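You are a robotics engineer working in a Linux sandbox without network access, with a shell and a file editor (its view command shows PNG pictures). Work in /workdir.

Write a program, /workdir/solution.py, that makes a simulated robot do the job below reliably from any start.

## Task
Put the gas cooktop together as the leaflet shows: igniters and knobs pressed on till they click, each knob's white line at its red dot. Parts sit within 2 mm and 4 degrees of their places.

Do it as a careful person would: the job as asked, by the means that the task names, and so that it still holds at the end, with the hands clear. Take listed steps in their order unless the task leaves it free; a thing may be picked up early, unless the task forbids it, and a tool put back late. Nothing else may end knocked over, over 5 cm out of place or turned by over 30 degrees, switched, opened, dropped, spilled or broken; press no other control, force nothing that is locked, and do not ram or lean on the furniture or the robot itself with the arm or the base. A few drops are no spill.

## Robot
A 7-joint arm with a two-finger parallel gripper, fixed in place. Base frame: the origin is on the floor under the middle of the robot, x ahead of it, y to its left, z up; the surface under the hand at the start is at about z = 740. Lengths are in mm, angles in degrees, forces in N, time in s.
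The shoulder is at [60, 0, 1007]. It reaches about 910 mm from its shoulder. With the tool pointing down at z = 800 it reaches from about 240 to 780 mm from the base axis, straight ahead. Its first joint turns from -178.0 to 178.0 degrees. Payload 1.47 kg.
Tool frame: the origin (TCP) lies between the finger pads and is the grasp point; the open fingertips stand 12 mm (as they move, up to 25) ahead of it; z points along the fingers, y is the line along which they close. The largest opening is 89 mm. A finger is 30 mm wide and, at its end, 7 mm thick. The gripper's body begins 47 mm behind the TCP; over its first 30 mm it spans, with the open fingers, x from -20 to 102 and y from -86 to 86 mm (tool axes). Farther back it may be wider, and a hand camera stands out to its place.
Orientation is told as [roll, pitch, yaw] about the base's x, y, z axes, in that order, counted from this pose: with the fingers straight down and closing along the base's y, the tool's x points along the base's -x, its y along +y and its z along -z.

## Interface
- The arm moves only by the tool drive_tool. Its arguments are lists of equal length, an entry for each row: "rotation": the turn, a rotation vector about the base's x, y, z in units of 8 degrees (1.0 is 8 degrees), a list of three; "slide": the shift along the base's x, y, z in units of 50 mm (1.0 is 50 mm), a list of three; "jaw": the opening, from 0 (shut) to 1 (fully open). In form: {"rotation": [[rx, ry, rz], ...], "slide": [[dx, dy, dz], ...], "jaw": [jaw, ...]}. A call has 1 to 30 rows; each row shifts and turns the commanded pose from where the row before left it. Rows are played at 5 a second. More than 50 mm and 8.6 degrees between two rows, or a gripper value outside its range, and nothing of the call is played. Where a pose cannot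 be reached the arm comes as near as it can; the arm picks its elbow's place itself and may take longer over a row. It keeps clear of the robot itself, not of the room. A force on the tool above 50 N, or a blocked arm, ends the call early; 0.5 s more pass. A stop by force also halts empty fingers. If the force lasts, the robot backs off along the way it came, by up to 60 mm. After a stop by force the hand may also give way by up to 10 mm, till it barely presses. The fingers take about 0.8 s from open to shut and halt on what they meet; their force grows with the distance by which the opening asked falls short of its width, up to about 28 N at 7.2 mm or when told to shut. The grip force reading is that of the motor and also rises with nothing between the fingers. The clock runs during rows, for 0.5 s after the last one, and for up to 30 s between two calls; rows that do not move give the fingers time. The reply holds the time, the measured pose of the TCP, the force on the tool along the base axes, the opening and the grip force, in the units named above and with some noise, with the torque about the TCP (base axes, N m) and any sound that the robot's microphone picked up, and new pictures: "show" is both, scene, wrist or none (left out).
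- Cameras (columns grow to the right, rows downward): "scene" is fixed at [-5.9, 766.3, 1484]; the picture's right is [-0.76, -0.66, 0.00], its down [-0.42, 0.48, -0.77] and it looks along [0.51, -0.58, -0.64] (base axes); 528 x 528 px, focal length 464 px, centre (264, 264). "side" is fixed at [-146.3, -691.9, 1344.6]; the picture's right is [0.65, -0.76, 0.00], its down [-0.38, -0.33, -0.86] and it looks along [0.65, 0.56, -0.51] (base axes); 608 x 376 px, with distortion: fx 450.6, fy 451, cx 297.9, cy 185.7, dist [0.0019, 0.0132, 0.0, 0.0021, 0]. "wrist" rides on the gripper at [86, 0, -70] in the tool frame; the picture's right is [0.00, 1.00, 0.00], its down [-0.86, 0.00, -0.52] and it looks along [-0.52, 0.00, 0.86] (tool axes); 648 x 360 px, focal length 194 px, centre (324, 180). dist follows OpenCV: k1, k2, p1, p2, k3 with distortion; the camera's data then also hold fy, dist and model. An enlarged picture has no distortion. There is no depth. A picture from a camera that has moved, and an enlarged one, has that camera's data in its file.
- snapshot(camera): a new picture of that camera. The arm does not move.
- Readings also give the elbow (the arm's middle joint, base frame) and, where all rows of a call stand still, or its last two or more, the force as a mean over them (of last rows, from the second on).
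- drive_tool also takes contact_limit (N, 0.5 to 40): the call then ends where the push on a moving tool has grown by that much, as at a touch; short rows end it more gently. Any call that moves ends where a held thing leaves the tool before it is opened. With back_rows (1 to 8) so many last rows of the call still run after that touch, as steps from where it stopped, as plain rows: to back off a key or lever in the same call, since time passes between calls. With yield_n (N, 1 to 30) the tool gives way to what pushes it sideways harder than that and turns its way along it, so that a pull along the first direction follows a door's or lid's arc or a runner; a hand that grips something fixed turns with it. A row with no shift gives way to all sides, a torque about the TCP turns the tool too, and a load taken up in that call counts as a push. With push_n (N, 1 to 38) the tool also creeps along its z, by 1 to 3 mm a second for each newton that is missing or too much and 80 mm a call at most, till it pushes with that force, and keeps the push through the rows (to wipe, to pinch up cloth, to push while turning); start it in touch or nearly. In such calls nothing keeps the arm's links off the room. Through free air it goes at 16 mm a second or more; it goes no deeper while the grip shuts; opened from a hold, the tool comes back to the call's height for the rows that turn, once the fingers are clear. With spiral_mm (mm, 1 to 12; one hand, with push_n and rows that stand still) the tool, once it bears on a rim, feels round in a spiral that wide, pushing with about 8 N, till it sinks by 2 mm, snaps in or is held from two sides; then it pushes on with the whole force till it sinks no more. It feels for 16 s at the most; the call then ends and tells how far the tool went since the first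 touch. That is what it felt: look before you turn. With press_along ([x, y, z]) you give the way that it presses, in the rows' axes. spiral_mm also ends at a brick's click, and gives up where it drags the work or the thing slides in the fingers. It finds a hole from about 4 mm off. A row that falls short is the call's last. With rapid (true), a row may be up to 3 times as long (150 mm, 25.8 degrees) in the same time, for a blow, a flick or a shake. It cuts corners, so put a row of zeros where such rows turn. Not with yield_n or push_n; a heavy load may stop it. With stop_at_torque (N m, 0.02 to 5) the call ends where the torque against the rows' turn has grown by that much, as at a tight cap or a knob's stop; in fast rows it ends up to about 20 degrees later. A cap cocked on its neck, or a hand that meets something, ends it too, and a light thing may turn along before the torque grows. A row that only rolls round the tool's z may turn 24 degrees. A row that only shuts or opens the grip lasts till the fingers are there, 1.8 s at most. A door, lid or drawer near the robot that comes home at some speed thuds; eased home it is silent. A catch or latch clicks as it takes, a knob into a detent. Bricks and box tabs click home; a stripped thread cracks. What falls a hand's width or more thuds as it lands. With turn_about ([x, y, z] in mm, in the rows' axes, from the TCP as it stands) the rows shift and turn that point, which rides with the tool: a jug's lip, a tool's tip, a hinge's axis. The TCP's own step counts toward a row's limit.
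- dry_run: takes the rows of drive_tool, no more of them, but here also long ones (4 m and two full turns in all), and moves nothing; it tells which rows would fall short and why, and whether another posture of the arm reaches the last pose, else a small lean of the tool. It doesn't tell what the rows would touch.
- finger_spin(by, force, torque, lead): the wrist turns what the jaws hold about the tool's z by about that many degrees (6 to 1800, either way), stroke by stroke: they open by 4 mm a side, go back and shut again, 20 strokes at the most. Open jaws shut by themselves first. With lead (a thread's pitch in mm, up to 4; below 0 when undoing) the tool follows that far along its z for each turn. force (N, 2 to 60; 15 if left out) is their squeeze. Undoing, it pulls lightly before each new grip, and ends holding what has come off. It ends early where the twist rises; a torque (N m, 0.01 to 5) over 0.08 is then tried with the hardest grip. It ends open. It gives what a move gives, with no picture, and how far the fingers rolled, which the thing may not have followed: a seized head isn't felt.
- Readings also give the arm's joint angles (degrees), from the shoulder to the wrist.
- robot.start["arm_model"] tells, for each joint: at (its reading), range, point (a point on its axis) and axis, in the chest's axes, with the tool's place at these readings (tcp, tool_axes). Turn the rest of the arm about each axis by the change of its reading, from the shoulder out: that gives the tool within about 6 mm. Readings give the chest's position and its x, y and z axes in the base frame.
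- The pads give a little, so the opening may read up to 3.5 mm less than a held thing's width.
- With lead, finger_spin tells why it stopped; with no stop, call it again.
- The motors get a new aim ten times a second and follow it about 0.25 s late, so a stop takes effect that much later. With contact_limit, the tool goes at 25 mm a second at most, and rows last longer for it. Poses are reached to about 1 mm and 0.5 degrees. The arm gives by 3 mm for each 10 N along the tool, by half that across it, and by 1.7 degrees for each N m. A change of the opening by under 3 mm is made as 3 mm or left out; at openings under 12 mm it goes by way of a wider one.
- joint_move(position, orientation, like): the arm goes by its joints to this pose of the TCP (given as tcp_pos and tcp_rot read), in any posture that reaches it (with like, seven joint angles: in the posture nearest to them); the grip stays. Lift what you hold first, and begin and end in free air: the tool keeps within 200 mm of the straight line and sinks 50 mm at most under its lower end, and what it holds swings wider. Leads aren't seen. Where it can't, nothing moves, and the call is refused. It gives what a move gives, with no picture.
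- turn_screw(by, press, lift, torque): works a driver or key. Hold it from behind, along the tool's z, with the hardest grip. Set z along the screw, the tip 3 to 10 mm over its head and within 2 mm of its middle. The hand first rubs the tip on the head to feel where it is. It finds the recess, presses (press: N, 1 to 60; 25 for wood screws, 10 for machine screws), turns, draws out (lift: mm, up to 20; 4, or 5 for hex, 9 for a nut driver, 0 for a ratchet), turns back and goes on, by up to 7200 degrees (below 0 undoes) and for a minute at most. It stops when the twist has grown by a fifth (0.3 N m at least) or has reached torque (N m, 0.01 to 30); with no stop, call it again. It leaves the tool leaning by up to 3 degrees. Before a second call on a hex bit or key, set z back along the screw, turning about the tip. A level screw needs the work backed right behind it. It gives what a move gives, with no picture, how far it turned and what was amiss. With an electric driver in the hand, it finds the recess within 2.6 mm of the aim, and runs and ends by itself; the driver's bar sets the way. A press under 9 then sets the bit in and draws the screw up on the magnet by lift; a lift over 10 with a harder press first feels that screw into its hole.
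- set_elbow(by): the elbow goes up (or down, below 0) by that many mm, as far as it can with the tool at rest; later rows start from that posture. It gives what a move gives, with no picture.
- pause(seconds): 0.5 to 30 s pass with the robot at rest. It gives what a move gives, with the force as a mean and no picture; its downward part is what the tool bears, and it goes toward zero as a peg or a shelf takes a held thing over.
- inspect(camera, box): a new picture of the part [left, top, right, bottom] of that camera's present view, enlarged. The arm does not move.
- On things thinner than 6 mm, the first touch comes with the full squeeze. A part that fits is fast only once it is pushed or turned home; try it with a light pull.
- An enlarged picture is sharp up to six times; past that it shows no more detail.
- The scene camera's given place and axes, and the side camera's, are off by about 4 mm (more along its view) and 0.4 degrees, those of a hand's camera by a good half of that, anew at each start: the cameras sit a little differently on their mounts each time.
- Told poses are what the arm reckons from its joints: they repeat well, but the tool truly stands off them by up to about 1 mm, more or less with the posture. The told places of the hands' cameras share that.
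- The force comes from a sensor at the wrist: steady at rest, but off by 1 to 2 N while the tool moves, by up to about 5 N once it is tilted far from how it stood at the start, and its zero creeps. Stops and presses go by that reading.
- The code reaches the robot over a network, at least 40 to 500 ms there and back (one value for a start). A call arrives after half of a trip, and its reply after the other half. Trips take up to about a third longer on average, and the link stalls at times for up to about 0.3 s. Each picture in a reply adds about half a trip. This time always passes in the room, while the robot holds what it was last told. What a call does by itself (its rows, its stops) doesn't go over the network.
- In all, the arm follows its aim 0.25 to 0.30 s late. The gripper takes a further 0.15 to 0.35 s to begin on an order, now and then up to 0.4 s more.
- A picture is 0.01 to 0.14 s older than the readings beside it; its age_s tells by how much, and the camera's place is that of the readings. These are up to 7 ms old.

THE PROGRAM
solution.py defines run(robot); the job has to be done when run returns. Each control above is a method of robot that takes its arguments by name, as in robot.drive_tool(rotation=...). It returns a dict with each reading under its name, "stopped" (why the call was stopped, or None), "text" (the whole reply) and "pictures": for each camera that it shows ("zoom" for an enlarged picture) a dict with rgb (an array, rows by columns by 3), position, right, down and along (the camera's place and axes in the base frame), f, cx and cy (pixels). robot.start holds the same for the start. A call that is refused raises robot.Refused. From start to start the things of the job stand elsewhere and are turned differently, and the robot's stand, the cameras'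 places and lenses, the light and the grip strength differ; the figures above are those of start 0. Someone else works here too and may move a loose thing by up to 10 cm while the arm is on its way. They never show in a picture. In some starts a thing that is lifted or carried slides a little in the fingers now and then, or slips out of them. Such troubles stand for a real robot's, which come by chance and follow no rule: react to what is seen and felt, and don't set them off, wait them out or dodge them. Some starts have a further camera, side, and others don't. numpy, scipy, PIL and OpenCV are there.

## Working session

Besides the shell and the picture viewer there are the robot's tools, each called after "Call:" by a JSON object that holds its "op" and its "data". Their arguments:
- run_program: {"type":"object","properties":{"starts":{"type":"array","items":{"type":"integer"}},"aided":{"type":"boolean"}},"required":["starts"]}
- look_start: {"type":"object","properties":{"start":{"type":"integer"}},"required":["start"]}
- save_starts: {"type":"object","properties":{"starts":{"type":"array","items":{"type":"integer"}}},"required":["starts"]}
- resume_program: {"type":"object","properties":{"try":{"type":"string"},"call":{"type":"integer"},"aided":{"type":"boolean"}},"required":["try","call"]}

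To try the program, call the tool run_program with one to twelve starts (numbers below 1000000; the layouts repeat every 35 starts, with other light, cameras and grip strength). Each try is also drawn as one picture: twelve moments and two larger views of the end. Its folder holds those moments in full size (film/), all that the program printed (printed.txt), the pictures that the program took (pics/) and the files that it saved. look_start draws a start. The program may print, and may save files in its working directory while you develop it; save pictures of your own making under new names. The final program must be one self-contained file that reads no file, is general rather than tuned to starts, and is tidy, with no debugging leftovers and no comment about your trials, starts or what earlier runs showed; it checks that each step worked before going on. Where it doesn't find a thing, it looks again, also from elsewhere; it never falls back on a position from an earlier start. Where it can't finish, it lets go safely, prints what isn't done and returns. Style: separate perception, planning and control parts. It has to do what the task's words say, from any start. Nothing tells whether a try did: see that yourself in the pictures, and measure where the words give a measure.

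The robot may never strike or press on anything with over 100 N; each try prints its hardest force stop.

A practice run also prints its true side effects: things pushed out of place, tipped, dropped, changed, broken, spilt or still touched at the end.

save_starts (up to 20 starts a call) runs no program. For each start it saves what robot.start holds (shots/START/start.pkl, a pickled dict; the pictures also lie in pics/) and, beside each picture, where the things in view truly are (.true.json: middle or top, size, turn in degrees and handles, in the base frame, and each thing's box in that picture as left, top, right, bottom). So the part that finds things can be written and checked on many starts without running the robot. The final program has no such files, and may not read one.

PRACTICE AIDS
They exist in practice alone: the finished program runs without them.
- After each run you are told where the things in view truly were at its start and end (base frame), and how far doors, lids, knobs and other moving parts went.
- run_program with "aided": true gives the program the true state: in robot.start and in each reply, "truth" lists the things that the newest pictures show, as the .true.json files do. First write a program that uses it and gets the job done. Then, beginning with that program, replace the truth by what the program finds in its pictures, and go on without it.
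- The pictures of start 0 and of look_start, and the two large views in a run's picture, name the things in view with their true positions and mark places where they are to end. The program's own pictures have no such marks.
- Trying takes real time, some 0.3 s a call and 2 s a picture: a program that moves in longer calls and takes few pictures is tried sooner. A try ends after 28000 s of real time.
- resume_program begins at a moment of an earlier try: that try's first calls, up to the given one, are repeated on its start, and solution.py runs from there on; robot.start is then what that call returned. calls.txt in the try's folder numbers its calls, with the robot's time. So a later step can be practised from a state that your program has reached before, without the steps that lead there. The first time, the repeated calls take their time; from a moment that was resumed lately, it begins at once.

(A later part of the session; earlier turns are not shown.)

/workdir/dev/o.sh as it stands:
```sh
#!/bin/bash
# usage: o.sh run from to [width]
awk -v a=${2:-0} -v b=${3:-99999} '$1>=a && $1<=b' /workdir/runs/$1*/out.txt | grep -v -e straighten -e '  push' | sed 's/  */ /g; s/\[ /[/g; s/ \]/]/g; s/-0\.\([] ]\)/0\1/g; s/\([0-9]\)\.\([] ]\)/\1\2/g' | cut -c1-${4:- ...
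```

```bash
cd /workdir && dev/o.sh 018_start13 0 999 200 | grep -e stray -e lead -e SETB -e fell -e STOP -e SHORT -e rub -e REFUS -e troubled -e 'take igniter' -e 'take burner' -e final -e parked | cut -c1-190; dev/o.sh 018_start13 520 640 | grep -v cooktop | head -40; echo; dev/o.sh 018_start10 0 130 | head -20
```

```text
 58 take igniter [-242 -2 -35] m 0.79 cost 0.9 open 21 w 9 at [21 0 16] lean 0 roll 55 85
 64 SETBACK igniter it has been moved
 73 stray [([-215.0, -24.0, -33.0], 89, 0.84, True), ([-215.0, -24.0, -33.0], 89, 0.84, True), ([-223.0, 191.0, -35.0], 89, 0.71, True)]
 73 lead igniter [-243 -2 -38] 250 (array([-214.7, -23.9, -33.6]), 90, 0.84)
 73 take igniter [-215 -24 -34] m 0.84 cost 0.9 open 21 w 9 at [21 0 18] lean 0 roll 59 85
 90 parked 0.84 [0 0.6 0.3]
 90 take igniter [-34 56 4] m 0.84 cost 2.2 open 21 w 9 at [21 0 34] lean 60 roll 86 65
 99 STOP INJECTED: the held thing left the tool
 99 SETBACK igniter it slipped out of the fingers
100 fell at [23 130 23] 
107 stray [([5.0, 89.0, 5.0], 88, 0.79, True), ([21.0, 127.0, 36.0], 22, 0.16, False)]
107 lead igniter [22 125 0] 250 (array([4.7, 88.6, 4.5]), 90, 0.8)
107 take igniter [5 89 4] m 0.80 cost 3.1 open 17 w 9 at [21 0 34] lean 60 roll 77 65
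162 take igniter [-200 124 -34] m 0.81 cost 8.1 open 41 w 29 at [21 -7 14] lean 0 roll 71 -2
171 STOP INJECTED: the held thing left the tool
171 SETBACK igniter it slipped out of the fingers
173 fell at [-130 99 21] snap
179 stray [([-130.0, 98.0, 5.0], 89, 0.67, True), ([-121.0, 89.0, 20.0], 90, 0.1, False)]
179 stray [([-78.0, 73.0, -2.0], 87, 0.72, True), ([-130.0, 98.0, 5.0], 88, 0.67, True), ([-200.0, 162.0, -1.0], 92, 0.6, False)]
179 lead igniter [-120 89 0] 250 (array([-78.2, 72.7, -1.7]), 87, 0.72)
185 stray [([-78.0, 74.0, -3.0], 87, 0.83, False), ([-130.0, 98.0, 4.0], 89, 0.79, True)]
185 lead igniter [-78 72 -2] 230 (array([-129.9, 98 , 4.5]), 90, 0.79)
185 take igniter [-130 98 4] m 0.79 cost 3.6 open 21 w 9 at [21 0 34] lean 60 roll 133 -54
252 STOP INJECTED: the held thing left the tool
252 SETBACK small burner base it slipped out of the fingers
253 fell at [-71 -288 24] 
259 stray [([-84.0, -328.0, -30.0], 1, 0.92, True), ([-84.0, -328.0, -30.0], 1, 0.92, True), ([-71.0, -288.0, 11.0], 1, 0.12, True)]
259 lead small burner base [-72 -287 -39] 250 (array([-83.7, -327.4, -30]), 0, 0.92)
290 STOP INJECTED: the held thing left the tool
290 SETBACK large burner crown it slipped out of the fingers
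291 fell at [0 150 36] 
297 stray [([1.0, 152.0, 15.0], 7, 0.75, False), ([2.0, 149.0, 13.0], 2, 0.68, False), ([1.0, 150.0, 40.0], 1, 0.53, False)]
297 stray [([0.0, 150.0, 20.0], 2, 0.89, True), ([0.0, 150.0, 20.0], 2, 0.89, True), ([-0.0, 150.0, 20.0], 7, 0.89, True)]
297 lead large burner crown [1 150 0] 250 (array([0.4, 149.9, 20.1]), 2, 0.89)
341 STOP INJECTED: the held thing left the tool
341 SETBACK large burner cap it slipped out of the fingers
342 fell at [1 149 32] 
348 stray [([1.0, 150.0, 34.0], 9, 0.71, True)]
348 stray [([-0.0, 151.0, 23.0], 15, 0.95, False), ([1.0, 150.0, 29.0], 3, 0.88, True), ([0.0, 150.0, 29.0], 4, 0.88, True)]
348 lead large burner cap [1 150 0] 250 (array([0.5, 150.1, 28.8]), 3, 0.88)
361 STOP INJECTED: the held thing left the tool
361 SETBACK small burner cap it slipped out of the fingers
362 fell at [-12 -61 42] 
368 stray [([-195.0, -177.0, -36.0], 2, 0.78, False), ([-43.0, -111.0, 6.0], 1, 0.74, True), ([-43.0, -111.0, 6.0], 1, 0.74, True)]
368 stray [([-43.0, -111.0, 6.0], 12, 0.8, True), ([-43.0, -111.0, 5.0], 9, 0.79, True), ([-43.0, -111.0, 5.0], 6, 0.77, True)]
368 lead small burner cap [-12 -61 0] 250 (array([-43.1, -111.2, 6]), 12, 0.8)
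481 take burner knob [-192 270 -26] m 0.94 cost 0.7 open 23 w 11 at [0 0 41] lean 0 roll 106 18
516 take burner knob [-216 172 -25] m 0.93 cost 3.6 open 50 w 38 at [0 0 28] lean 0 roll 82 -75
539 rub 1.8 [-0.7 1.2] -1.7 [2.1 -1.2 -0.6]
598 SHORT [8.2 -2.6 -0.9 0 -0.8 -0.2] [-17.2 7 11.6 137.5 1.7 16.6 -7.6] [0.3 -0.5 -2.2]
598 SETBACK pan support the arm did not get where it was sent
606 parked 0.81 [-3.9 -0.3 2.6]
631 final igniter 0.59 0.81 [-2.1 0 0]
631 final large burner cap 1.0 0.8 [1 -0.2 0]
631 final pan support 0.99 0.72 [0.4 -0.8 -0.3]
634 final igniter 1.0 0.77 [-0.5 -0.1 0]
634 final small burner cap 1.0 0.85 [0.5 0.1 0]
634 final pan support 1.0 0.75 [1.2 -0.8 -0.1]
637 final knob collar 0.69 0.0 [0.2 -0.3 0]
637 final knob collar 0.69 0.84 [-0.3 0.9 0]
637 final burner knob 1.0 0.91 [-0.4 -0.2 0.9]
637 final burner knob 1.0 0.85 [0 -0.1 -1.3]
521 again 0.85 [-0.5 0.6 -0.5]
524 down False [0.2 0.5 0.5]
525 shut 38.0 27.7
535 held 0.80 [0 -0.2 0 0 0 1.4] 0.81 [-0.3 -0.2 0.2 0 0.3 1.2]
538 put True [0.1 0.2 8.1]
539 rub 1.8 [-0.7 1.2] -1.7 [2.1 -1.2 -0.6]
541 put True [-0.2 0.9 0.9]
545 extra {'heard': 'snap'}
545 pressed -0.5 [-6 2 21] snap
550 check 0.87 [-0.5 0.4 -1.5]
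556 take pan support [145 389 -14] m 0.88 cost 0.9 open 18 w 6 at [-51 0 63] lean 18 roll -21 81
559 again 0.8 [0.6 -0.4 0]
562 down False [0.3 -0.1 -0.3]
563 shut 5.9 27.5
570 held 0.65 [-0.7 -0.5 -0.1 0 0 0] 0.87 [0.6 0.1 -2.5 0 -0.8 0]
572 put True [-0.3 -0.4 -2.2]
576 check 0.78 [0.1 -0.8 -0.2]
582 take pan support [96 -380 -13] m 0.87 cost 0.2 open 18 w 6 at [-49 0 65] lean 10 roll 8 5
585 again 0.8 [0.1 -0.3 0]
588 down False [-0.5 1.7 -0.4]
589 shut 5.9 28.5
594 held 0.48 [4.6 -1 1.1 0 0 0.2] 0.84 [8.7 0 -8.8 0 -10 -0.1]
597 put True [-6 1.5 8.3]
598 SHORT [8.2 -2.6 -0.9 0 -0.8 -0.2] [-17.2 7 11.6 137.5 1.7 16.6 -7.6] [0.3 -0.5 -2.2]
598 SETBACK pan support the arm did not get where it was sent
606 parked 0.81 [-3.9 -0.3 2.6]
609 take pan support [-16 -405 -13] m 0.87 cost 0.1 open 18 w 6 at [-46 0 66] lean 0 roll 39 5
612 again 0.79 [-0.1 -0.5 0.1]
615 down False [-0.1 -0.5 0.6]
616 shut 5.9 27.9
621 held 0.74 [-1.8 -0.3 -0.7 0 0 -0.2] 0.82 [-0.2 -0.1 -1.9 0 0.2 -0.2]
624 put True [0.4 -0.1 -2.1]
628 check 0.72 [0.2 -0.1 0.1]
631 final igniter 0.59 0.81 [-2.1 0 0]
631 final large burner cap 1.0 0.8 [1 -0.2 0]
631 final pan support 0.99 0.72 [0.4 -0.8 -0.3]
634 final igniter 1.0 0.77 [-0.5 -0.1 0]
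634 final small burner cap 1.0 0.85 [0.5 0.1 0]
634 final pan support 1.0 0.75 [1.2 -0.8 -0.1]
637 final knob collar 0.69 0.0 [0.2 -0.3 0]

 27 CAL [85.13 1.18 -67.39] [570.42 41.89 778.54] 0.0892318767273777 0.07655300363332083
 51 SURVEY 16 [('igniter', 0.65)]
 71 cooktop 0.94 531 [0.1 0.6 0.4 0]
 71 stray [([-200.0, 90.0, -12.0], 2, 0.71, False), ([-194.0, 263.0, -35.0], 90, 0.42, False)]
 71 stray [([-221.0, 144.0, -17.0], 90, 0.69, False), ([-221.0, 144.0, -8.0], 90, 0.57, True), ([-220.0, 149.0, 5.0], 91, 0.53, Fa
 71 lead igniter [-200 89 -40] 250 (array([-221.9, 147.7, -35.1]), 90, 0.53)
 74 take burner knob [-222 154 -26] m 0.92 cost 0.3 open 23 w 11 at [0 0 41] lean 0 roll 70 11
 79 again 0.9 [-0.2 -0.1 -0.3]
 82 down False [0.5 -0.2 1.2]
 83 shut 12.0 27.5
 90 parked 0.9 [-0.2 0.1 0]
 90 SETBACK igniter there was no room to grip it
107 cooktop 0.94 540 [-0.1 -0.1 -0.2 -0.1]
107 stray [([-200.0, 90.0, -13.0], 2, 0.76, False), ([-225.0, 319.0, -36.0], 90, 0.69, False), ([-198.0, 253.0, -35.0], 90, 0.0, F
107 stray [([-197.0, 32.0, -46.0], 90, 0.66, False), ([-192.0, 30.0, -26.0], 93, 0.52, False), ([-285.0, 79.0, -19.0], 91, 0.42, F
107 lead igniter [-200 90 -39] 250 None
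120 cooktop 0.88 1488 [0.4 -0.3 -0.6 0]
120 stray [([-200.0, 90.0, -13.0], 1, 0.82, False)]
120 stray [([-154.0, 109.0, 6.0], 92, 0.49, False), ([-196.0, 39.0, -13.0], 87, 0.44, False), ([-192.0, 37.0, -28.0], 89, 0.43, Fa
120 lead igniter [-145 90 -39] 230 None
```

```bash
cd /workdir; ls; wc -l src/*.py; cat build.sh; cat dev/dbg.py; ls runs | tail -20
```

```text
build.sh
dev
pics
runs
shots
solution.py
src
start0
    94 src/10_geometry.py
   202 src/20_solids.py
   148 src/30_catalogue.py
   120 src/40_view.py
    55 src/42_fit.py
   123 src/44_cooktop.py
   231 src/46_parts.py
   146 src/48_world.py
    59 src/50_kinematics.py
   306 src/52_planning.py
   183 src/60_arm.py
   248 src/70_looking.py
   245 src/72_job.py
  2160 total
#!/bin/bash
# usage: build.sh [final]
cd /workdir
if [ "$1" = final ]; then cat src/*.py | grep -v '^ *#DBG ' > solution.py
else (cat src/*.py | sed 's/^\( *\)#DBG /\1/'; cat dev/dbg.py) > solution.py; fi
python -c "import ast;ast.parse(open('solution.py').read())"


import pickle, time
np.set_printoptions(precision=2, suppress=True, linewidth=200)
KEYS = {'stopped','clock','tcp_pos','tcp_rot','contact_force','wrist_torque','gripper_width','gripper_force','joint angles','elbow','chest position','chest axes','text','pictures','arm_model','truth','mean force',"joints allow a turn about the tool's z of"}
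SHOTS = []
ONLY = []
DROP = 0.3
import random
RNG = random.Random()
FUSE = [None]
CALLS = [0]
def say(*a):
    with open('out.txt', 'a') as f: f.write(f'{CALLS[0]:3d} ' + ' '.join(map(str, a)) + '\n')
def extra(reply):
    e = {k: reply[k] for k in set(reply) - KEYS if not k.startswith('stopped in row')}
    if e: say('    extra', e)
def keep(arm, view):
    import sys
    fr = sys._getframe(2); tag = fr.f_code.co_name + '<' + fr.f_back.f_code.co_name
    w = fr.f_locals.get('self'); load = getattr(w, 'load', None); world = getattr(w, 'world', None)
    SHOTS.append(dict(call=CALLS[0], tag=tag, tool=arm.tool.copy(), opening=arm.opening, mount=arm.mount.copy(),
                      load=load and (load.kind.name, load.frame.copy()), cooktop=world and world.cooktop.copy(),
                      fitted=world and [(t.kind.name, t.frame.copy()) for t in world.fitted],
                      loose=world and [(t.kind.name, t.frame.copy(), t.match) for t in world.loose]))
    pickle.dump(SHOTS, open('shots.pkl', 'wb'))
def inject(w):
    FUSE[0] = RNG.randint(3, 24) if RNG.random() < DROP else None
class Counted:
    def __init__(s, r): s.r = r; s.start = r.start; s.Refused = r.Refused
    def __getattr__(s, n):
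        f = getattr(s.r, n)
        def g(**k):
            CALLS[0] += 1
            if n == 'drive_tool' and FUSE[0] is not None:
                if 'contact_limit' in k: FUSE[0] = None
                elif FUSE[0] < len(k['jaw']):
                    i = FUSE[0]; FUSE[0] = None; m = min(len(k['jaw']), i + 4); pad = i + 4 - m if i < 26 else 0
                    r = f(slide=k['slide'][:m] + [[0, 0, 0]] * pad, rotation=k['rotation'][:m] + [[0, 0, 0]] * pad, jaw=k['jaw'][:i] + [1.0] * (m - i + pad))
                    r['stopped'] = 'INJECTED: the held thing left the tool'; return r
                else: FUSE[0] -= len(k['jaw'])
            return f(**k)
        return g
_run = run
def run(robot):
    t = time.process_time()
    RNG.seed(str(robot.start['tcp_pos']))
    if ONLY: STEPS[:] = [s for s in STEPS if s[0] in ONLY]
    _run(Counted(robot))
    say('END cpu', round(time.process_time() - t))
010_start23
010_start26
010_start32
010_start5
010_start8
011_start10
012_start0
013_start0
014_start0
014_start4
015_start0
015_start4
016_start0
016_start4
016_start7
017_start0
017_start4
018_start10
018_start13
018_start7
```

```bash
cd /workdir; cat src/10_geometry.py src/20_solids.py src/30_catalogue.py
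```

```text
import contextlib
import functools
import itertools
import math
from dataclasses import dataclass

import cv2
import numpy as np
from scipy import ndimage, optimize
from scipy.spatial.transform import Rotation


# ----------------------------------------------------------------------------
# Geometry (mm and degrees; a pose is a 4 x 4 matrix)
# ----------------------------------------------------------------------------

UP = np.array([0.0, 0.0, 1.0])
FINGERS_DOWN = np.diag([-1.0, 1.0, -1.0])


def unit(v):
    return v / (np.linalg.norm(v, axis=-1, keepdims=True) + 1e-12)


def wrap(angle, period=360.0):
    return (angle + period / 2) % period - period / 2


def heading(v):
    return math.degrees(math.atan2(v[1], v[0]))


def towards(angle):
    return np.array([math.cos(math.radians(angle)), math.sin(math.radians(angle)), 0.0])


def turn(rotation_vector):
    return cv2.Rodrigues(np.radians(np.asarray(rotation_vector, float)))[0]


def turn_between(start, end):
    """The rotation vector that takes one orientation to another."""
    return Rotation.from_matrix(end @ start.T).as_rotvec(degrees=True)


def pose(position, rotation=np.eye(3)):
    matrix = np.eye(4)
    matrix[:3, :3], matrix[:3, 3] = rotation, position
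    return matrix


def upright(position, yaw=0.0):
    return pose(position, turn(yaw * UP))


def shifted(frame, offset):
    return pose(frame[:3, 3] + offset, frame[:3, :3])


def inverse(frame):
    return pose(-frame[:3, :3].T @ frame[:3, 3], frame[:3, :3].T)


def apply(frame, points):
    return np.asarray(points, float) @ frame[:3, :3].T + frame[:3, 3]


def yaw_of(frame):
    return heading(frame[:3, 0])


def lean_of(frame):
    return math.degrees(math.acos(np.clip(frame[2, 2], -1, 1)))


def flat_distance(a, b):
    return float(np.hypot(*(np.asarray(a)[:2] - np.asarray(b)[:2])))


def moved(frame, change, pivot=(0, 0, 0)):
    """A frame after a shift and a turn (six numbers, base axes) about a point of its own."""
    rotation = turn(change[3:]) @ frame[:3, :3]
    return pose(apply(frame, pivot) + change[:3] - rotation @ np.asarray(pivot, float), rotation)


def change_between(start, end):
    return np.r_[end[:3, 3] - start[:3, 3], turn_between(start[:3, :3], end[:3, :3])]


def hand_down(camera_side, lean=0.0):
    """Fingers down, the camera towards a heading; a positive lean raises the camera."""
    return turn((camera_side + 180) * UP) @ turn([0, lean, 0]) @ FINGERS_DOWN


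# ----------------------------------------------------------------------------
# Solids: they tell how far a point is from them and which edges an eye would see
# ----------------------------------------------------------------------------

NO_POINTS = np.zeros((0, 3))


def line_edge(start, end, step):
    start, end = np.asarray(start, float), np.asarray(end, float)
    count = max(2, round(np.linalg.norm(end - start) / step))
    points = start + np.outer((np.arange(count) + 0.5) / count, end - start)
    return points, np.tile(unit(end - start), (count, 1))


def circle_edge(radius, height, step):
    count = max(12, round(2 * math.pi * radius / step))
    angle = (np.arange(count) + 0.5) * 2 * math.pi / count
    cos, sin = np.cos(angle), np.sin(angle)
    return np.c_[radius * cos, radius * sin, np.full(count, height)], np.c_[-sin, cos, 0 * cos]


def joined(edges):
    return tuple(np.concatenate(column) for column in zip((NO_POINTS, NO_POINTS), *edges))


def ticks(low, high, spacing):
    return np.linspace(low, high, math.ceil(np.linalg.norm(np.subtract(high, low)) / spacing) + 1)


def grid(reach, step, first=(1, 0, 0), second=(0, 1, 0)):
    marks = np.arange(-round(reach / step), round(reach / step) + 1) * step
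    return (marks[:, None, None] * np.array(first) + marks[:, None] * np.array(second)).reshape(-1, 3)


class Turned:
    """A solid of revolution about z, given by the (radius, height) corners of its section.

    `gap` is the angle of a notch towards +x; the corners numbered in `smooth` show no edge.
    """

    CELL, BORDER = 0.1, 20.0

    def __init__(self, section, at=(0, 0, 0), gap=0.0, smooth=()):
        self.section = np.array(section, float)
        self.sides = list(zip(self.section, np.roll(self.section, -1, 0)))
        self.at, self.gap, self.smooth = np.array(at, float), gap, smooth
        self.distances = self._distance_table(tuple(section))

    @classmethod
    @functools.cache
    def _distance_table(cls, section):
        cells = np.round((np.array(section) + [0, cls.BORDER]) / cls.CELL).astype(np.int32)
        inside = np.zeros(cells.max(0)[::-1] + round(cls.BORDER / cls.CELL), np.uint8)
        cv2.fillPoly(inside, [cells], 1)
        depth, gap = (cv2.distanceTransform(mask, cv2.DIST_L2, 5) for mask in (inside, 1 - inside))
        return (gap - np.maximum(depth - 1, 0)) * cls.CELL

    def _in_gap(self, points):
        return np.abs(np.degrees(np.arctan2(points[..., 1], points[..., 0]))) < self.gap / 2

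    def distance(self, points):
        points = points - self.at
        rows, columns = self.distances.shape
        row = np.clip((points[..., 2] + self.BORDER) / self.CELL + 0.5, 0, rows - 1)
        column = np.minimum(np.hypot(points[..., 0], points[..., 1]) / self.CELL + 0.5, columns - 1)
        distance = self.distances[row.astype(int), column.astype(int)]
        return np.where(self._in_gap(points), np.maximum(distance, 0), distance) if self.gap else distance

    def skin(self, spacing):
        rings = [circle_edge(r, z, spacing) for a, b in self.sides for r, z in ticks(a, b, spacing)[:-1]]
        return joined(rings)[0] + self.at

    def edges(self, eye, step):
        eye = eye - self.at
        found = [circle_edge(r, z, step) for i, (r, z) in enumerate(self.section) if r > 0 and i not in self.smooth]
        for (r0, z0), (r1, z1) in self.sides:
            if r0 > 0 and z1 - z0 > max(2, abs(r1 - r0) * 1.2) and np.hypot(*eye[:2]) > r0:
                spread = math.degrees(math.acos(r0 / np.hypot(*eye[:2])))
                for way in (towards(heading(eye) - spread), towards(heading(eye) + spread)):
                    found.append(line_edge(r0 * way + z0 * UP, r1 * way + z1 * UP, step))
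        points, tangents = joined(found)
        if self.gap:
            keep = ~self._in_gap(points)
            inner, outer, top = self.section[:, 0].min(), *self.section.max(0)
            cuts = [line_edge(inner * way + top * UP, outer * way + top * UP, step / 2)
                    for way in (towards(-self.gap / 2), towards(self.gap / 2))]
            points, tangents = joined([(points[keep], tangents[keep])] + cuts)
        return points + self.at, tangents


class Box:
    """A box between two corners; of a rounded one only the outline shows."""

    def __init__(self, low, high, rounding=0.0, frame=np.eye(4)):
        self.half, self.rounding = np.abs(np.subtract(high, low)) / 2, rounding
        self.frame = frame @ pose(np.add(low, high) / 2)
        self.back = inverse(self.frame)

    def distance(self, points):
        over = np.abs(apply(self.back, points)) - self.half + self.rounding
        return np.linalg.norm(np.maximum(over, 0), axis=-1) + np.minimum(over.max(-1), 0) - self.rounding

    def skin(self, spacing):
        points = np.stack(np.meshgrid(*(ticks(-h, h, spacing) for h in self.half)), -1).reshape(-1, 3)
        return apply(self.frame, points[(np.abs(points) > self.half - 1e-6).any(1)])

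    def edges(self, eye, step):
        eye = apply(self.back, eye)
        core, found = self.half - self.rounding, []
        for axis, signs in itertools.product(range(3), itertools.product((-1, 1), repeat=2)):
            side = np.insert(np.array(signs, float), axis, 0)
            along = np.eye(3)[axis]
            start, end = side * core - along * core, side * core + along * core
            if self.rounding:
                normal = unit(np.cross(along, eye - side * core))
                normal *= np.sign(normal @ side)
                if (normal * side).min() < 0 or core[axis] < 1:
                    continue
                start, end = start + self.rounding * normal, end + self.rounding * normal
            elif (eye * side < self.half).all():
                continue
            found.append(line_edge(start, end, step))
        points, tangents = joined(found)
        return apply(self.frame, points), tangents @ self.frame[:3, :3].T


class Mark:
    """A painted polygon or disc: it has edges and no body."""

    def __init__(self, corners=None, at=(0, 0, 0), radius=0.0):
        self.corners, self.at, self.radius = corners, np.array(at, float), radius

    def distance(self, points):
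        return np.full(points.shape[:-1], np.inf)

    def skin(self, spacing):
        return NO_POINTS

    def edges(self, eye, step):
        if self.corners is None:
            points, tangents = circle_edge(self.radius, 0, step)
        else:
            ends = zip(self.corners, self.corners[1:] + self.corners[:1])
            points, tangents = joined([line_edge((*a, 0), (*b, 0), step / 2) for a, b in ends])
        return points + self.at, tangents


class Wire:
    """Bare circles, given as (radius, height): the outline of a round thing whose turn is not known."""

    def __init__(self, rings):
        self.outline = joined([circle_edge(radius, height, 1) for radius, height in rings])

    def edges(self, eye):
        return self.outline


class Shape:
    """A rigid thing made of solids. `step` spaces its edge points and `spacing` the points of its skin."""

    MARCH = np.r_[np.arange(0.3, 3, 0.3), np.arange(3, 12, 0.75), np.arange(12, 60, 2)]

    def __init__(self, solids, step=1.0, spacing=4.0):
        self.solids, self.step = solids, step
        self.skins = [solid.skin(spacing) for solid in solids]
        self.skin = np.concatenate(self.skins)
        self.bounds = [(solid, skin.min(0) - 1, skin.max(0) + 1)
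                       for solid, skin in zip(solids, self.skins) if len(skin)]
        self.middle = (self.skin.min(0) + self.skin.max(0)) / 2
        self.radius = np.linalg.norm(self.skin - self.middle, axis=1).max()
        self._seen_from = None, None

    def distance(self, points, cap=20.0):
        """How far each point is from the shape (below zero inside it), up to `cap`."""
        distance = np.full(len(points), float(cap))
        for solid, low, high in self.bounds:
            near = ((points > low - cap) & (points < high + cap)).all(1)
            if near.any():
                distance[near] = np.minimum(distance[near], solid.distance(points[near]))
        return distance

    def hides(self, points, eye):
        rays = unit(eye - points)
        ends = points + self.MARCH[-1] * rays
        hidden = np.zeros(len(points), bool)
        for solid, low, high in self.bounds:
            near = ~hidden & ((np.maximum(points, ends) > low) & (np.minimum(points, ends) < high)).all(1)
            if near.any():
                steps = points[near, None] + self.MARCH[:, None] * rays[near, None]
                hidden[near] = (solid.distance(steps) < -0.05).any(1)
        return hidden

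    def edges(self, eye):
        last_eye, last_edges = self._seen_from
        if last_eye is not None and np.linalg.norm(eye - last_eye) < 0.01 * np.linalg.norm(eye):
            return last_edges
        points, tangents = joined([solid.edges(eye, self.step) for solid in self.solids])
        seen = ~self.hides(points, eye)
        self._seen_from = eye, (points[seen], tangents[seen])
        return points[seen], tangents[seen]


# ----------------------------------------------------------------------------
# The product and the hand
# ----------------------------------------------------------------------------
# The cooktop's frame lies in the middle of its top, with x towards its back
# (where the red dots and the igniters are) and y towards the large burner.

BENCH_HEIGHT_GUESS = 740.0
COOKTOP_HEIGHT = 39.2
BENCH_FRONT, BENCH_HALF = 262.0, 520.0
BURNERS = {"large": np.array([0.0, 150.0, 0.0]), "small": np.array([0.0, -40.0, 0.0])}
SOCKETS = {"large": BURNERS["large"] + [40, 0, 0], "small": BURNERS["small"] + [34, 0, 0]}
STEMS = {"back": np.array([60.0, -195.0, 0.0]), "front": np.array([-60.0, -195.0, 0.0])}
CORNERS = [np.array([x, y, 0.0]) for x in (-76.5, 76.5) for y in (-76.5, 76.5)]
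CUPS = [burner + corner for burner in BURNERS.values() for corner in CORNERS]
DOTS = [stem + [34, 0, 0] for stem in STEMS.values()]
FREE_SPOTS = [np.array([x, y, 0.0]) for x, y in ((-35, 55), (0, 48), (35, 55))]

PLATE_HALF, PLATE_THICKNESS, OVERHANG = np.array([145.0, 255.0]), 4.0, 18.0
PLATE = Shape([Box((*-PLATE_HALF, -PLATE_THICKNESS), (*PLATE_HALF, 0)),
               Box((*(OVERHANG - PLATE_HALF), -COOKTOP_HEIGHT), (*(PLATE_HALF - OVERHANG), -PLATE_THICKNESS))], 4, 8)
FITTINGS = Shape(
    [Turned([(5.9, 0), (9.5, 0), (9.5, 4.4), (8.4, 5.2), (5.9, 2.5)], at) for at in CUPS]
    + [Turned([(11, 0), (16, 0), (16, 8.7), (14.8, 10), (11, 10)], at) for at in BURNERS.values()]
    + [Turned([(2.75, 0), (5, 0), (5, 7.5), (4.5, 8), (4, 8), (2.75, 6.4)], at) for at in SOCKETS.values()]
    + [Turned([(0, 0), (3, 0), (3, 20), (1.9, 21), (0, 21)], at) for at in STEMS.values()]
    + [Mark(at=at, radius=3.5) for at in DOTS])
LEAFLET = Shape([Box((0, -232, 0), (10, 232, 335), frame=pose((148, 0, -COOKTOP_HEIGHT), turn([0, 15, 0])))], 4, 8)


def burner_base(hub, flange):
    return Shape([
        Turned([(17.6, 0), (hub, 0), (hub, 17.5), (hub - 0.5, 18), (17.6, 18), (16.6, 17), (16.6, 1)], smooth=(1,)),
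        Turned([(hub, 0), (hub + 4, 0), (hub + 4, 3.7), (hub, 3.7)], smooth=(0, 1, 2)),
        Turned([(hub + 4, 0), (flange, 0), (flange, 3.7), (hub + 4, 3.7)], gap=22.7, smooth=(0, 3))])


def burner_crown(rim):
    return Shape([Turned([(12, 0), (16, 0), (16, 6), (rim, 6), (rim, 17), (13.1, 17), (12, 15.9)])])


def burner_cap(rim):
    section = [(0, 0), (11.7, 0), (11.7, 6), (rim - 1, 6), (rim, 7), (rim, 11.3), (rim / 2, 13.3), (0, 14)]
    return Shape([Turned(section, smooth=(6,))])


def pan_support():
    solids = [Turned([(0, 0), (4.5, 0), (4.5, 30), (0, 30)], corner) for corner in CORNERS]
    for side in (upright((0, 0, 0), yaw) for yaw in (0, 90, 180, 270)):
        solids += [Box((73.5, -76.5, 22), (79.5, 76.5, 30), frame=side),
                   Box((73.5, -3, 30), (79.5, 3, 46), frame=side),
                   Box((34, -3, 44), (79.5, 3, 52), frame=side)]
    return Shape(solids, 2.5)


def annulus(inner, outer, height):
    return joined([circle_edge(radius, height, 2) for radius in ticks(inner, outer, 3)])[0]


def notch_mark(hub, flange):
    radii = ticks(hub + 10, flange - 1.5, 1)[:, None]
    return tuple(radii * towards(side * 11.35) + aside * towards(side * 101.35) + 3.7 * UP
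                 for side in (-1, 1) for aside in (-2.5, 1.5))


@dataclass(eq=False)
class Kind:
    """A sort of thing. Its frame lies in the middle of its bottom, with z up as it is fitted."""

    name: str
    count: int
    shape: Shape
    colour: str
    face: np.ndarray        # points that show its colour from above
    rings: tuple = ()       # (radius, height) of the circles that show from above
    mark: tuple = ()        # points just inside and just outside each edge of the mark that tells its turn
    period: float = 0       # the turn after which it is the same again; zero if it is round
    width: float = 0        # between the fingers
    grip_level: float = 0   # height of the fingertips over its bottom
    seat: float = 0         # height of its bottom over the plate, once fitted
    entry: float = 0        # height of its bottom over the plate as it first meets its place
    clicks: bool = False
    slack: float = 2        # how far over its seat it may seem to rest once it is in its place
    sag: float = 0          # how far it may droop from the fingers
    squash: float = 0       # for a soft part, how far the fingers may squeeze it


IGNITER = Kind(
    "igniter", 2,
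    Shape([Turned([(0, 0.2), (1.3, 0.2), (2.2, 1), (2.2, 7.1), (4.5, 7.1), (4.5, 23.8), (2.8, 26.2), (1, 26.2), (1, 29.2),
                   (0, 29.2)], smooth=(2, 5))], 0.5, 2),
    "white", ticks((0, 0, 10), (0, 0, 21), 1), width=9, grip_level=11, seat=0.8, entry=8, clicks=True, slack=4)
CERAMIC_MIDDLE = 16.0
BASES = {size: Kind(f"{size} burner base", 1, burner_base(hub, flange), "metal", annulus(hub + 8, flange - 2, 3.7),
                    ((flange, 3), (hub, 18), (17.2, 18)), notch_mark(hub, flange), 360,
                    width=2 * hub, grip_level=6.5, seat=0, entry=30)
         for size, hub, flange in (("large", 29, 51), ("small", 23, 45))}
CROWNS = {size: Kind(f"{size} burner crown", 1, burner_crown(rim), "brass", annulus(15, rim - 5, 17),
                     ((rim, 17), (12.6, 17)), width=2 * rim, grip_level=7, seat=12, entry=24)
          for size, rim in (("large", 31.2), ("small", 25.2))}
CAPS = {size: Kind(f"{size} burner cap", 1, burner_cap(rim), "black", annulus(3, rim - 3, 13), ((rim, 10),),
                   width=2 * rim, grip_level=6, seat=23, entry=29)
        for size, rim in (("large", 31), ("small", 25))}
SEAL = Kind(
    "knob seal", 2, Shape([Turned([(4.8, 0), (12, 0), (13, 1), (13, 8), (12, 9), (4.8, 9), (3.6, 7.8), (3.6, 1.2)])], 0.6),
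    "red", annulus(6, 11, 9), ((12.6, 8), (4.2, 9)), width=26, grip_level=2, seat=0, entry=21, squash=2)
COLLAR = Kind(
    "knob collar", 2, Shape([Turned([(13.7, 0), (26, 0), (26, 6.9), (23.5, 9.4), (13.7, 9.4)])]),
    "metal", annulus(15.5, 22, 9.4), ((26, 6), (13.7, 9.4)), width=52, grip_level=2, seat=0, entry=21)
KNOB = Kind(
    "burner knob", 2,
    Shape([Turned([(0, 0), (17.9, 0), (19, 1.1), (19, 12.9), (17.9, 14), (0, 14)]),
           Box((-18.1, -5.7, 8), (18.1, 5.7, 27), 2.4),
           Mark([(1.9, -1.3), (16.6, -1.3), (16.6, 1.3), (1.9, 1.3)], (0, 0, 27.1))], 0.8),
    "dark", annulus(8, 16, 14), ((18.7, 12), (18.7, 2)), tuple(ticks((3.5, y, 27), (15, y, 27), 1) for y in (-0.3, -2.8, 0.3, 2.8)),
    360, width=11.4, grip_level=15.5, seat=9.3, entry=21, clicks=True, slack=4)
SQUARE = np.concatenate([ticks(CORNERS[a], CORNERS[b], 1.5) for a, b in ((0, 1), (1, 3), (3, 2), (2, 0))])
SUPPORT = Kind("pan support", 2, pan_support(), "black", SQUARE + 28 * UP, period=90,
               width=6, grip_level=41, seat=0, entry=12, sag=4)
HOLES = [np.array([x, 0, 18.5]) for x in (-22.2, 22.2)]
HOLDER = Kind("igniter holder", 1,
              Shape([Box((-47.3, -15.7, 0), (47.3, 15.7, 18.5))] + [Mark(at=at, radius=2.6) for at in HOLES], 1.5),
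              "wood", grid(10, 2, (4, 0, 0)) + 18.5 * UP, period=180)
KINDS = [SUPPORT, *BASES.values(), *CROWNS.values(), *CAPS.values(), COLLAR, KNOB, SEAL, HOLDER, IGNITER]

WIDEST_OPENING = 89.0
PAD_HALF_WIDTH = 15.0


def fingertip(opening):
    """How far the fingertips stand ahead of the TCP; the fingers swing on 55 mm links."""
    return math.sqrt(55 ** 2 - (opening / 2 - 8.9) ** 2) - 29.3


@functools.cache
def hand_shape(opening):
    """The hand in the tool frame, at a whole number of mm of opening."""
    tip, half = fingertip(opening), opening / 2
    finger = [(PAD_HALF_WIDTH, 0, 7, tip - 40, tip), (9, 7, 14, tip - 45, tip - 8), (12, 1, 23, tip - 58, tip - 36),
              (9, 0, 38, -70, tip - 50), (9, 0, min(53, 86 - half), -85, tip - 58)]
    boxes = [Box((-x, side * (half + inner), back), (x, side * (half + outer), front))
             for x, inner, outer, back, front in finger for side in (-1, 1)]
    boxes += [Box((-27, -50, -90), (27, 50, -47)), Box((-38, -52, -260), (38, 52, -90)),
              Box((-61, -18, -122), (-35, 18, -82)), Box((72, -46, -100), (106, 46, -63))]
    shape = Shape(boxes, spacing=10)
    shape.skin = np.concatenate([shape.skin] + [box.skin(3.5) for box in boxes[:6]])
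    return shape
```

```bash
cd /workdir; cat src/40_view.py src/42_fit.py src/44_cooktop.py
```

```text
# ----------------------------------------------------------------------------
# Perception: pictures, and fitting shapes to the edges in them
# ----------------------------------------------------------------------------

def sample(image, pixels):
    """Bilinear values of an image at an array of (column, row) places."""
    flat = np.asarray(pixels, np.float32).reshape(-1, 2)
    width = 1024
    padded = np.zeros((max(1, -(-len(flat) // width)) * width, 2), np.float32)
    padded[:len(flat)] = flat
    values = cv2.remap(image, padded.reshape(-1, width, 2), None, cv2.INTER_LINEAR)
    return values.reshape(len(padded), -1)[:len(flat)].reshape(np.shape(pixels)[:-1] + image.shape[2:])


def slopes(image):
    return cv2.Scharr(image, cv2.CV_32F, 1, 0) / 32, cv2.Scharr(image, cv2.CV_32F, 0, 1) / 32


def told_camera(picture):
    axes = np.array([picture["right"], picture["down"], picture["along"]], float).T
    return pose(picture["position"], Rotation.from_matrix(axes).as_matrix())


class View:
    """A picture from the hand's camera. `mount` is the camera's pose in the frame of the tool."""

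    EDGE_HALF = 0.015

    def __init__(self, picture, tool, mount):
        self.tool = tool
        self.focal = float(picture["f"])
        self.centre = np.array([picture["cx"], picture["cy"]], float) - 0.5
        self.rgb = np.asarray(picture["rgb"], np.float32) / 255
        self.size = np.array(self.rgb.shape[1::-1])
        self.masked = np.zeros(self.rgb.shape[:2], np.float32)
        self.soft = cv2.GaussianBlur(np.sqrt(self.rgb + 0.02), (0, 0), 0.7)
        self.slopes = slopes(self.soft)
        self.remount(mount)

    def remount(self, mount):
        self.frame = self.tool @ mount
        self.back = inverse(self.frame)
        self.eye = self.frame[:3, 3]

    def project(self, points):
        local = apply(self.back, points)
        return self.centre + self.focal * local[..., :2] / np.maximum(local[..., 2:], 1e-3)

    def pixel_size(self, points):
        return np.abs(apply(self.back, points)[..., 2]) / self.focal

    def on_plane(self, pixels, height):
        rays = np.concatenate([(pixels - self.centre) / self.focal, np.ones(np.shape(pixels)[:-1] + (1,))], -1)
        rays = rays @ self.frame[:3, :3].T
        return self.eye + rays * ((height - self.eye[2]) / rays[..., 2:])

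    def mask(self, shape, frame):
        """Leave out the part of the picture that a near thing covers."""
        for skin in shape.skins:
            points = apply(frame, skin)
            points = points[apply(self.back, points)[:, 2] > 20]
            if len(points) > 2:
                hull = cv2.convexHull(np.round(self.project(points)).astype(np.int32))
                cv2.fillConvexPoly(self.masked, hull, 1)
                cv2.polylines(self.masked, [hull], True, 1, round(self.focal / 40))

    def shows(self, pixels):
        inside = ((pixels > 2) & (pixels < self.size - 3)).all(-1)
        return inside & (sample(self.masked, np.clip(pixels, -9, 9999)) == 0)

    def colours(self, points):
        """The colours at those of the points that the picture shows."""
        pixels = self.project(points)
        return sample(self.rgb, pixels[self.shows(pixels)])

    def edge_strength(self, pixels, normals):
        """How much the picture changes across, rather than along, an edge."""
        gx, gy = (sample(slope, pixels) for slope in self.slopes)
        nx, ny = normals[..., :1], normals[..., 1:]
        across = np.linalg.norm(gx * nx + gy * ny, axis=-1)
        along = np.linalg.norm(gy * nx - gx * ny, axis=-1)
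        return np.maximum(across - along, 0)

    def edge_score(self, pixels, normals):
        strength = self.edge_strength(pixels, normals)
        return strength ** 2 / (strength ** 2 + self.EDGE_HALF ** 2)

    def crispness(self, pixels, normals):
        """Like edge_score, but a mere shading, which is as strong beside the edge, counts for nothing."""
        offsets = np.array([-3.5, -0.7, 0, 0.7, 3.5])
        strength = self.edge_strength(pixels[:, None] + offsets[:, None] * normals[:, None], normals[:, None])
        crest = np.maximum(strength[:, 1:4].max(1) - strength[:, [0, 4]].min(1), 0)
        return crest ** 2 / (crest ** 2 + (0.8 * self.EDGE_HALF) ** 2)

    def outline(self, shape, frame, in_front=()):
        """A shape's visible edge points (own frame), with their pixels and normals in the picture."""
        points, tangents = shape.edges(apply(inverse(frame), self.eye))
        world = apply(frame, points)
        pixels = self.project(world)
        along = self.project(apply(frame, points + 0.1 * tangents)) - pixels
        seen = self.shows(pixels)
        for other, other_frame in in_front:
            back = inverse(other_frame)
            seen &= ~other.hides(apply(back, world), apply(back, self.eye))
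        return points[seen], pixels[seen], unit(along[seen] @ [[0, 1], [-1, 0]])

    def nearest_edges(self, pixels, normals, reach):
        """For each pixel, the offset along its normal to the likeliest edge, and that edge's weight."""
        offsets = np.arange(-math.ceil(reach) - 1, math.ceil(reach) + 1.01, 0.5)
        strength = self.edge_strength(pixels[:, None] + offsets[:, None] * normals[:, None], normals[:, None])
        strength = ndimage.gaussian_filter1d(strength, 0.8, axis=1)
        before, here, after = strength[:, :-2], strength[:, 1:-1], strength[:, 2:]
        weight = here ** 2 / (here ** 2 + self.EDGE_HALF ** 2) * ((here >= before) & (here > after))
        best = (weight * np.exp(-(offsets[1:-1] / reach) ** 2)).argmax(1)
        pick = np.arange(len(pixels)), best
        bend = before[pick] - 2 * here[pick] + after[pick]
        fine = np.clip(0.25 * (before[pick] - after[pick]) / np.minimum(bend, -1e-9), -0.25, 0.25)
        return offsets[1:-1][best] + fine, weight[pick]


def robust_step(rows, misses, weights, scale, prior):
    """Reweighted least squares for rows @ step = misses; `prior` holds each unknown near zero."""
    step = np.zeros(rows.shape[1])
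    for _ in range(4):
        weight = weights / (1 + ((misses - rows @ step) / scale) ** 2)
        step = np.linalg.solve(rows.T @ (rows * weight[:, None]) + np.diag(prior), rows.T @ (weight * misses))
    return step


SLIDE, SLIDE_TURN, ANYWHERE = (0, 1), (0, 1, 5), (0, 1, 2, 3, 4, 5)


def edge_match(views, shape, frame, in_front=()):
    """The share of a shape's visible edges that the pictures confirm (0 to 1)."""
    scores = []
    for view in views:
        _, pixels, normals = view.outline(shape, frame, in_front)
        scores.append(view.crispness(pixels, normals))
    scores = np.concatenate(scores)
    return float(scores.sum() / (len(scores) + 5))


def best_shift(views, shape, frame, shifts, in_front=()):
    """The frame moved by that one of the shifts at which its edges show best."""
    total = np.zeros(len(shifts))
    for view in views:
        points, _, normals = view.outline(shape, frame, in_front)
        every = max(1, len(points) // 200)
        pixels = view.project(apply(frame, points[::every]) + shifts[:, None])
        total += (view.edge_score(pixels, normals[::every]) * view.shows(pixels)).sum(1) * every
    return shifted(frame, shifts[total.argmax()])


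def fit(views, shape, frame, free=SLIDE, reaches=(1.2, 0.8, 0.5, 0.4), in_front=(), axes=np.eye(3), pivot=(0, 0, 0)):
    """Draw a shape onto the nearest edges. `free` numbers the shifts and turns along `axes` that may change."""
    changes = np.kron(np.eye(2), axes.T)[list(free)]
    for reach in reaches:
        rows, misses, weights = [], [], []
        for view in views:
            points, pixels, normals = view.outline(shape, frame, in_front)
            if len(points) < 6:
                continue
            span = max(1.2, reach / float(np.median(view.pixel_size(apply(frame, points)))))
            offsets, weight = view.nearest_edges(pixels, normals, span)
            nudged = [view.project(apply(moved(frame, 0.01 * change, pivot), points)) for change in changes]
            rows.append(np.stack([((n - pixels) * normals).sum(1) * 100 for n in nudged], 1) / span)
            misses.append(offsets / span)
            weights.append(weight)
        if not rows:
            break
        step = robust_step(*map(np.concatenate, (rows, misses, weights)), 0.35, np.full(len(changes), 0.3))
        frame = moved(frame, step @ changes, pivot)
    return frame


class Plan:
    """A level grid of the base frame: pictures are laid onto it as if seen from straight above."""

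    def __init__(self, views, height, step, allowed=None):
        self.step = step
        self.frame = upright(views[0].eye * [1, 1, 0], yaw_of(views[0].frame))
        corners = [view.on_plane(view.size * [[0, 0], [0, 1], [1, 0], [1, 1]], height) for view in views]
        corners = np.clip(apply(inverse(self.frame), np.concatenate(corners)), -800, 800)
        xs, ys = (np.arange(low, high, step) for low, high in zip(corners.min(0)[:2], corners.max(0)[:2]))
        self.places = apply(self.frame, np.stack(np.meshgrid(xs, ys, [0.0]), -1)[:, :, 0])[..., :2]
        self.allowed = True if allowed is None else allowed(self.points(height))

    def cells(self, offsets):
        """Offsets of the base frame in (columns, rows)."""
        return (offsets @ self.frame[:3, :3])[..., :2] / self.step

    def points(self, height):
        return np.dstack([self.places, np.full(self.places.shape[:2], height)])

    def lay(self, view, image, height):
        """An image of the view as it lies at a height, and where the view shows that plane."""
        pixels = np.clip(view.project(self.points(height)), -9, 9999)
        return sample(image, pixels), ndimage.binary_erosion(view.shows(pixels), iterations=2)

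    def grain(self, view, height):
        """The edges at a height as complex numbers: up to 1 in size, with twice their normal's angle."""
        image, shown = self.lay(view, view.soft, height)
        gx, gy = slopes(image)
        grain = ((gx + 1j * gy) ** 2).sum(-1)
        return shown * grain / (np.abs(grain) + View.EDGE_HALF ** 2)

    def kernel(self, points, values):
        """A pattern of values at points around a middle, as a small image."""
        cells = np.round(self.cells(points)).astype(int)
        half = np.abs(cells).max() + 3
        kernel = np.zeros((2 * half + 1, 2 * half + 1), complex)
        columns, rows = (cells + half).T
        np.add.at(kernel, (rows, columns), values / len(points))
        return ndimage.gaussian_filter(kernel, 0.5)

    def match(self, grain, points, tangents):
        """For each place, how much of a level outline around it shows as an edge (up to 1)."""
        kernel = self.kernel(points, -(unit(self.cells(tangents)) @ [1, 1j]) ** 2)
        return correlate(grain.real, kernel.real) + correlate(grain.imag, kernel.imag)

    def rings(self, view, radius, height):
        return self.match(self.grain(view, height), *circle_edge(radius, 0, self.step / 3))

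    def peaks(self, scores, least, apart, count):
        """The (row, column) of the highest local maxima."""
        size = 2 * round(apart / self.step) + 1
        scores = scores * self.allowed
        cells = np.argwhere((scores >= least) & (scores == ndimage.maximum_filter(scores, size)))
        return [tuple(cell) for cell in cells[np.argsort(-scores[tuple(cells.T)])[:count]]]


def correlate(image, kernel):
    return cv2.filter2D(image.astype(np.float32), -1, kernel.astype(np.float32), borderType=cv2.BORDER_CONSTANT)


def find_cooktop(views, height):
    """The cooktop's frame from the pattern of its cups and posts, and how well that pattern shows."""
    plan = Plan(views, height, 1.5)
    cups, posts = (ndimage.maximum_filter(np.max([plan.rings(view, radius, height + z) for view in views], 0), 3)
                   for radius, z in ((9.3, 3), (15.6, 8)))
    pattern = [(cups, at) for at in CUPS] + [(posts, at) for at in BURNERS.values()]
    middle = np.mean(CUPS, 0)
    best = -1.0, None, None
    for yaw in np.arange(0, 180, 1.0):
        total = np.zeros_like(cups)
        for scores, at in pattern:
            offset = np.round(plan.cells(turn(yaw * UP) @ (at - middle)))
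            total += cv2.warpAffine(scores, np.c_[np.eye(2), -offset], scores.shape[::-1], flags=cv2.INTER_NEAREST)
        if total.max() > best[0]:
            best = total.max(), yaw, plan.places[np.unravel_index(total.argmax(), total.shape)]
    score, yaw, place = best
    frames = [upright([*place, height], yaw + half_turn) @ pose(-middle) for half_turn in (0, 180)]
    frames = [fit(views, FITTINGS, frame, SLIDE_TURN, (3, 2, 1.5)) for frame in frames]
    frame = max(frames, key=lambda f: edge_match(views, FITTINGS, f) + edge_match(views, PLATE, f))
    return frame, float(score) / len(pattern)


def calibrate(views, cooktop, told_mount):
    """The camera's mount and the cooktop's frame, from views that differ by a roll of the wrist.

    Such views tell neither the camera's turn about the tool's z, which is left as told,
    nor its height from that of the cooktop, which must therefore be a felt one.
    """
    sightings = []
    for view in views:
        frame = best_shift([view], FITTINGS, cooktop, grid(7, 0.7))
        frame = fit([view], FITTINGS, frame, (0, 1, 2, 5), (2.5, 2, 1.5, 1))
        frame = fit([view], FITTINGS, frame, ANYWHERE, (1, 0.7, 0.5, 0.5))
        points, pixels, _ = view.outline(FITTINGS, frame)
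        sightings.append((view, points[::10], pixels[::10]))

    def unpack(x):
        return moved(told_mount, x[:6]), moved(cooktop, np.insert(x[6:], 2, 0))

    def misses(x):
        mount, frame = unpack(x)
        found = [x[:3] / 10, x[3:6], x[8:10], 300 * x[5:6]]
        for view, points, pixels in sightings:
            view.remount(mount)
            found.append((view.project(apply(frame, points)) - pixels).ravel())
        return np.concatenate(found)

    solution = optimize.least_squares(misses, np.zeros(11))
    mount, frame = unpack(solution.x)
    return mount, upright(frame[:3, 3], yaw_of(frame)), float(np.sqrt(np.mean(misses(solution.x) ** 2)))


def refit_cooktop(views, cooktop, in_front):
    """The cooktop as near pictures show it, with how well it matches and how many of its edge points show."""
    middle = views[0].on_plane(views[0].size / 2, cooktop[2, 3])
    pivot = apply(inverse(cooktop), middle)
    frame = best_shift(views, FITTINGS, cooktop, grid(5, 0.7), in_front)
    frame = fit(views, FITTINGS, frame, SLIDE_TURN, (2, 1.2), in_front, pivot=pivot)
    frame = fit(views, FITTINGS, frame, (0, 1, 2, 5), (0.8, 0.6, 0.5), in_front, pivot=pivot)
    shown = sum(len(view.outline(FITTINGS, frame, in_front)[0]) for view in views)
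    return frame, edge_match(views, FITTINGS, frame, in_front), shown
```

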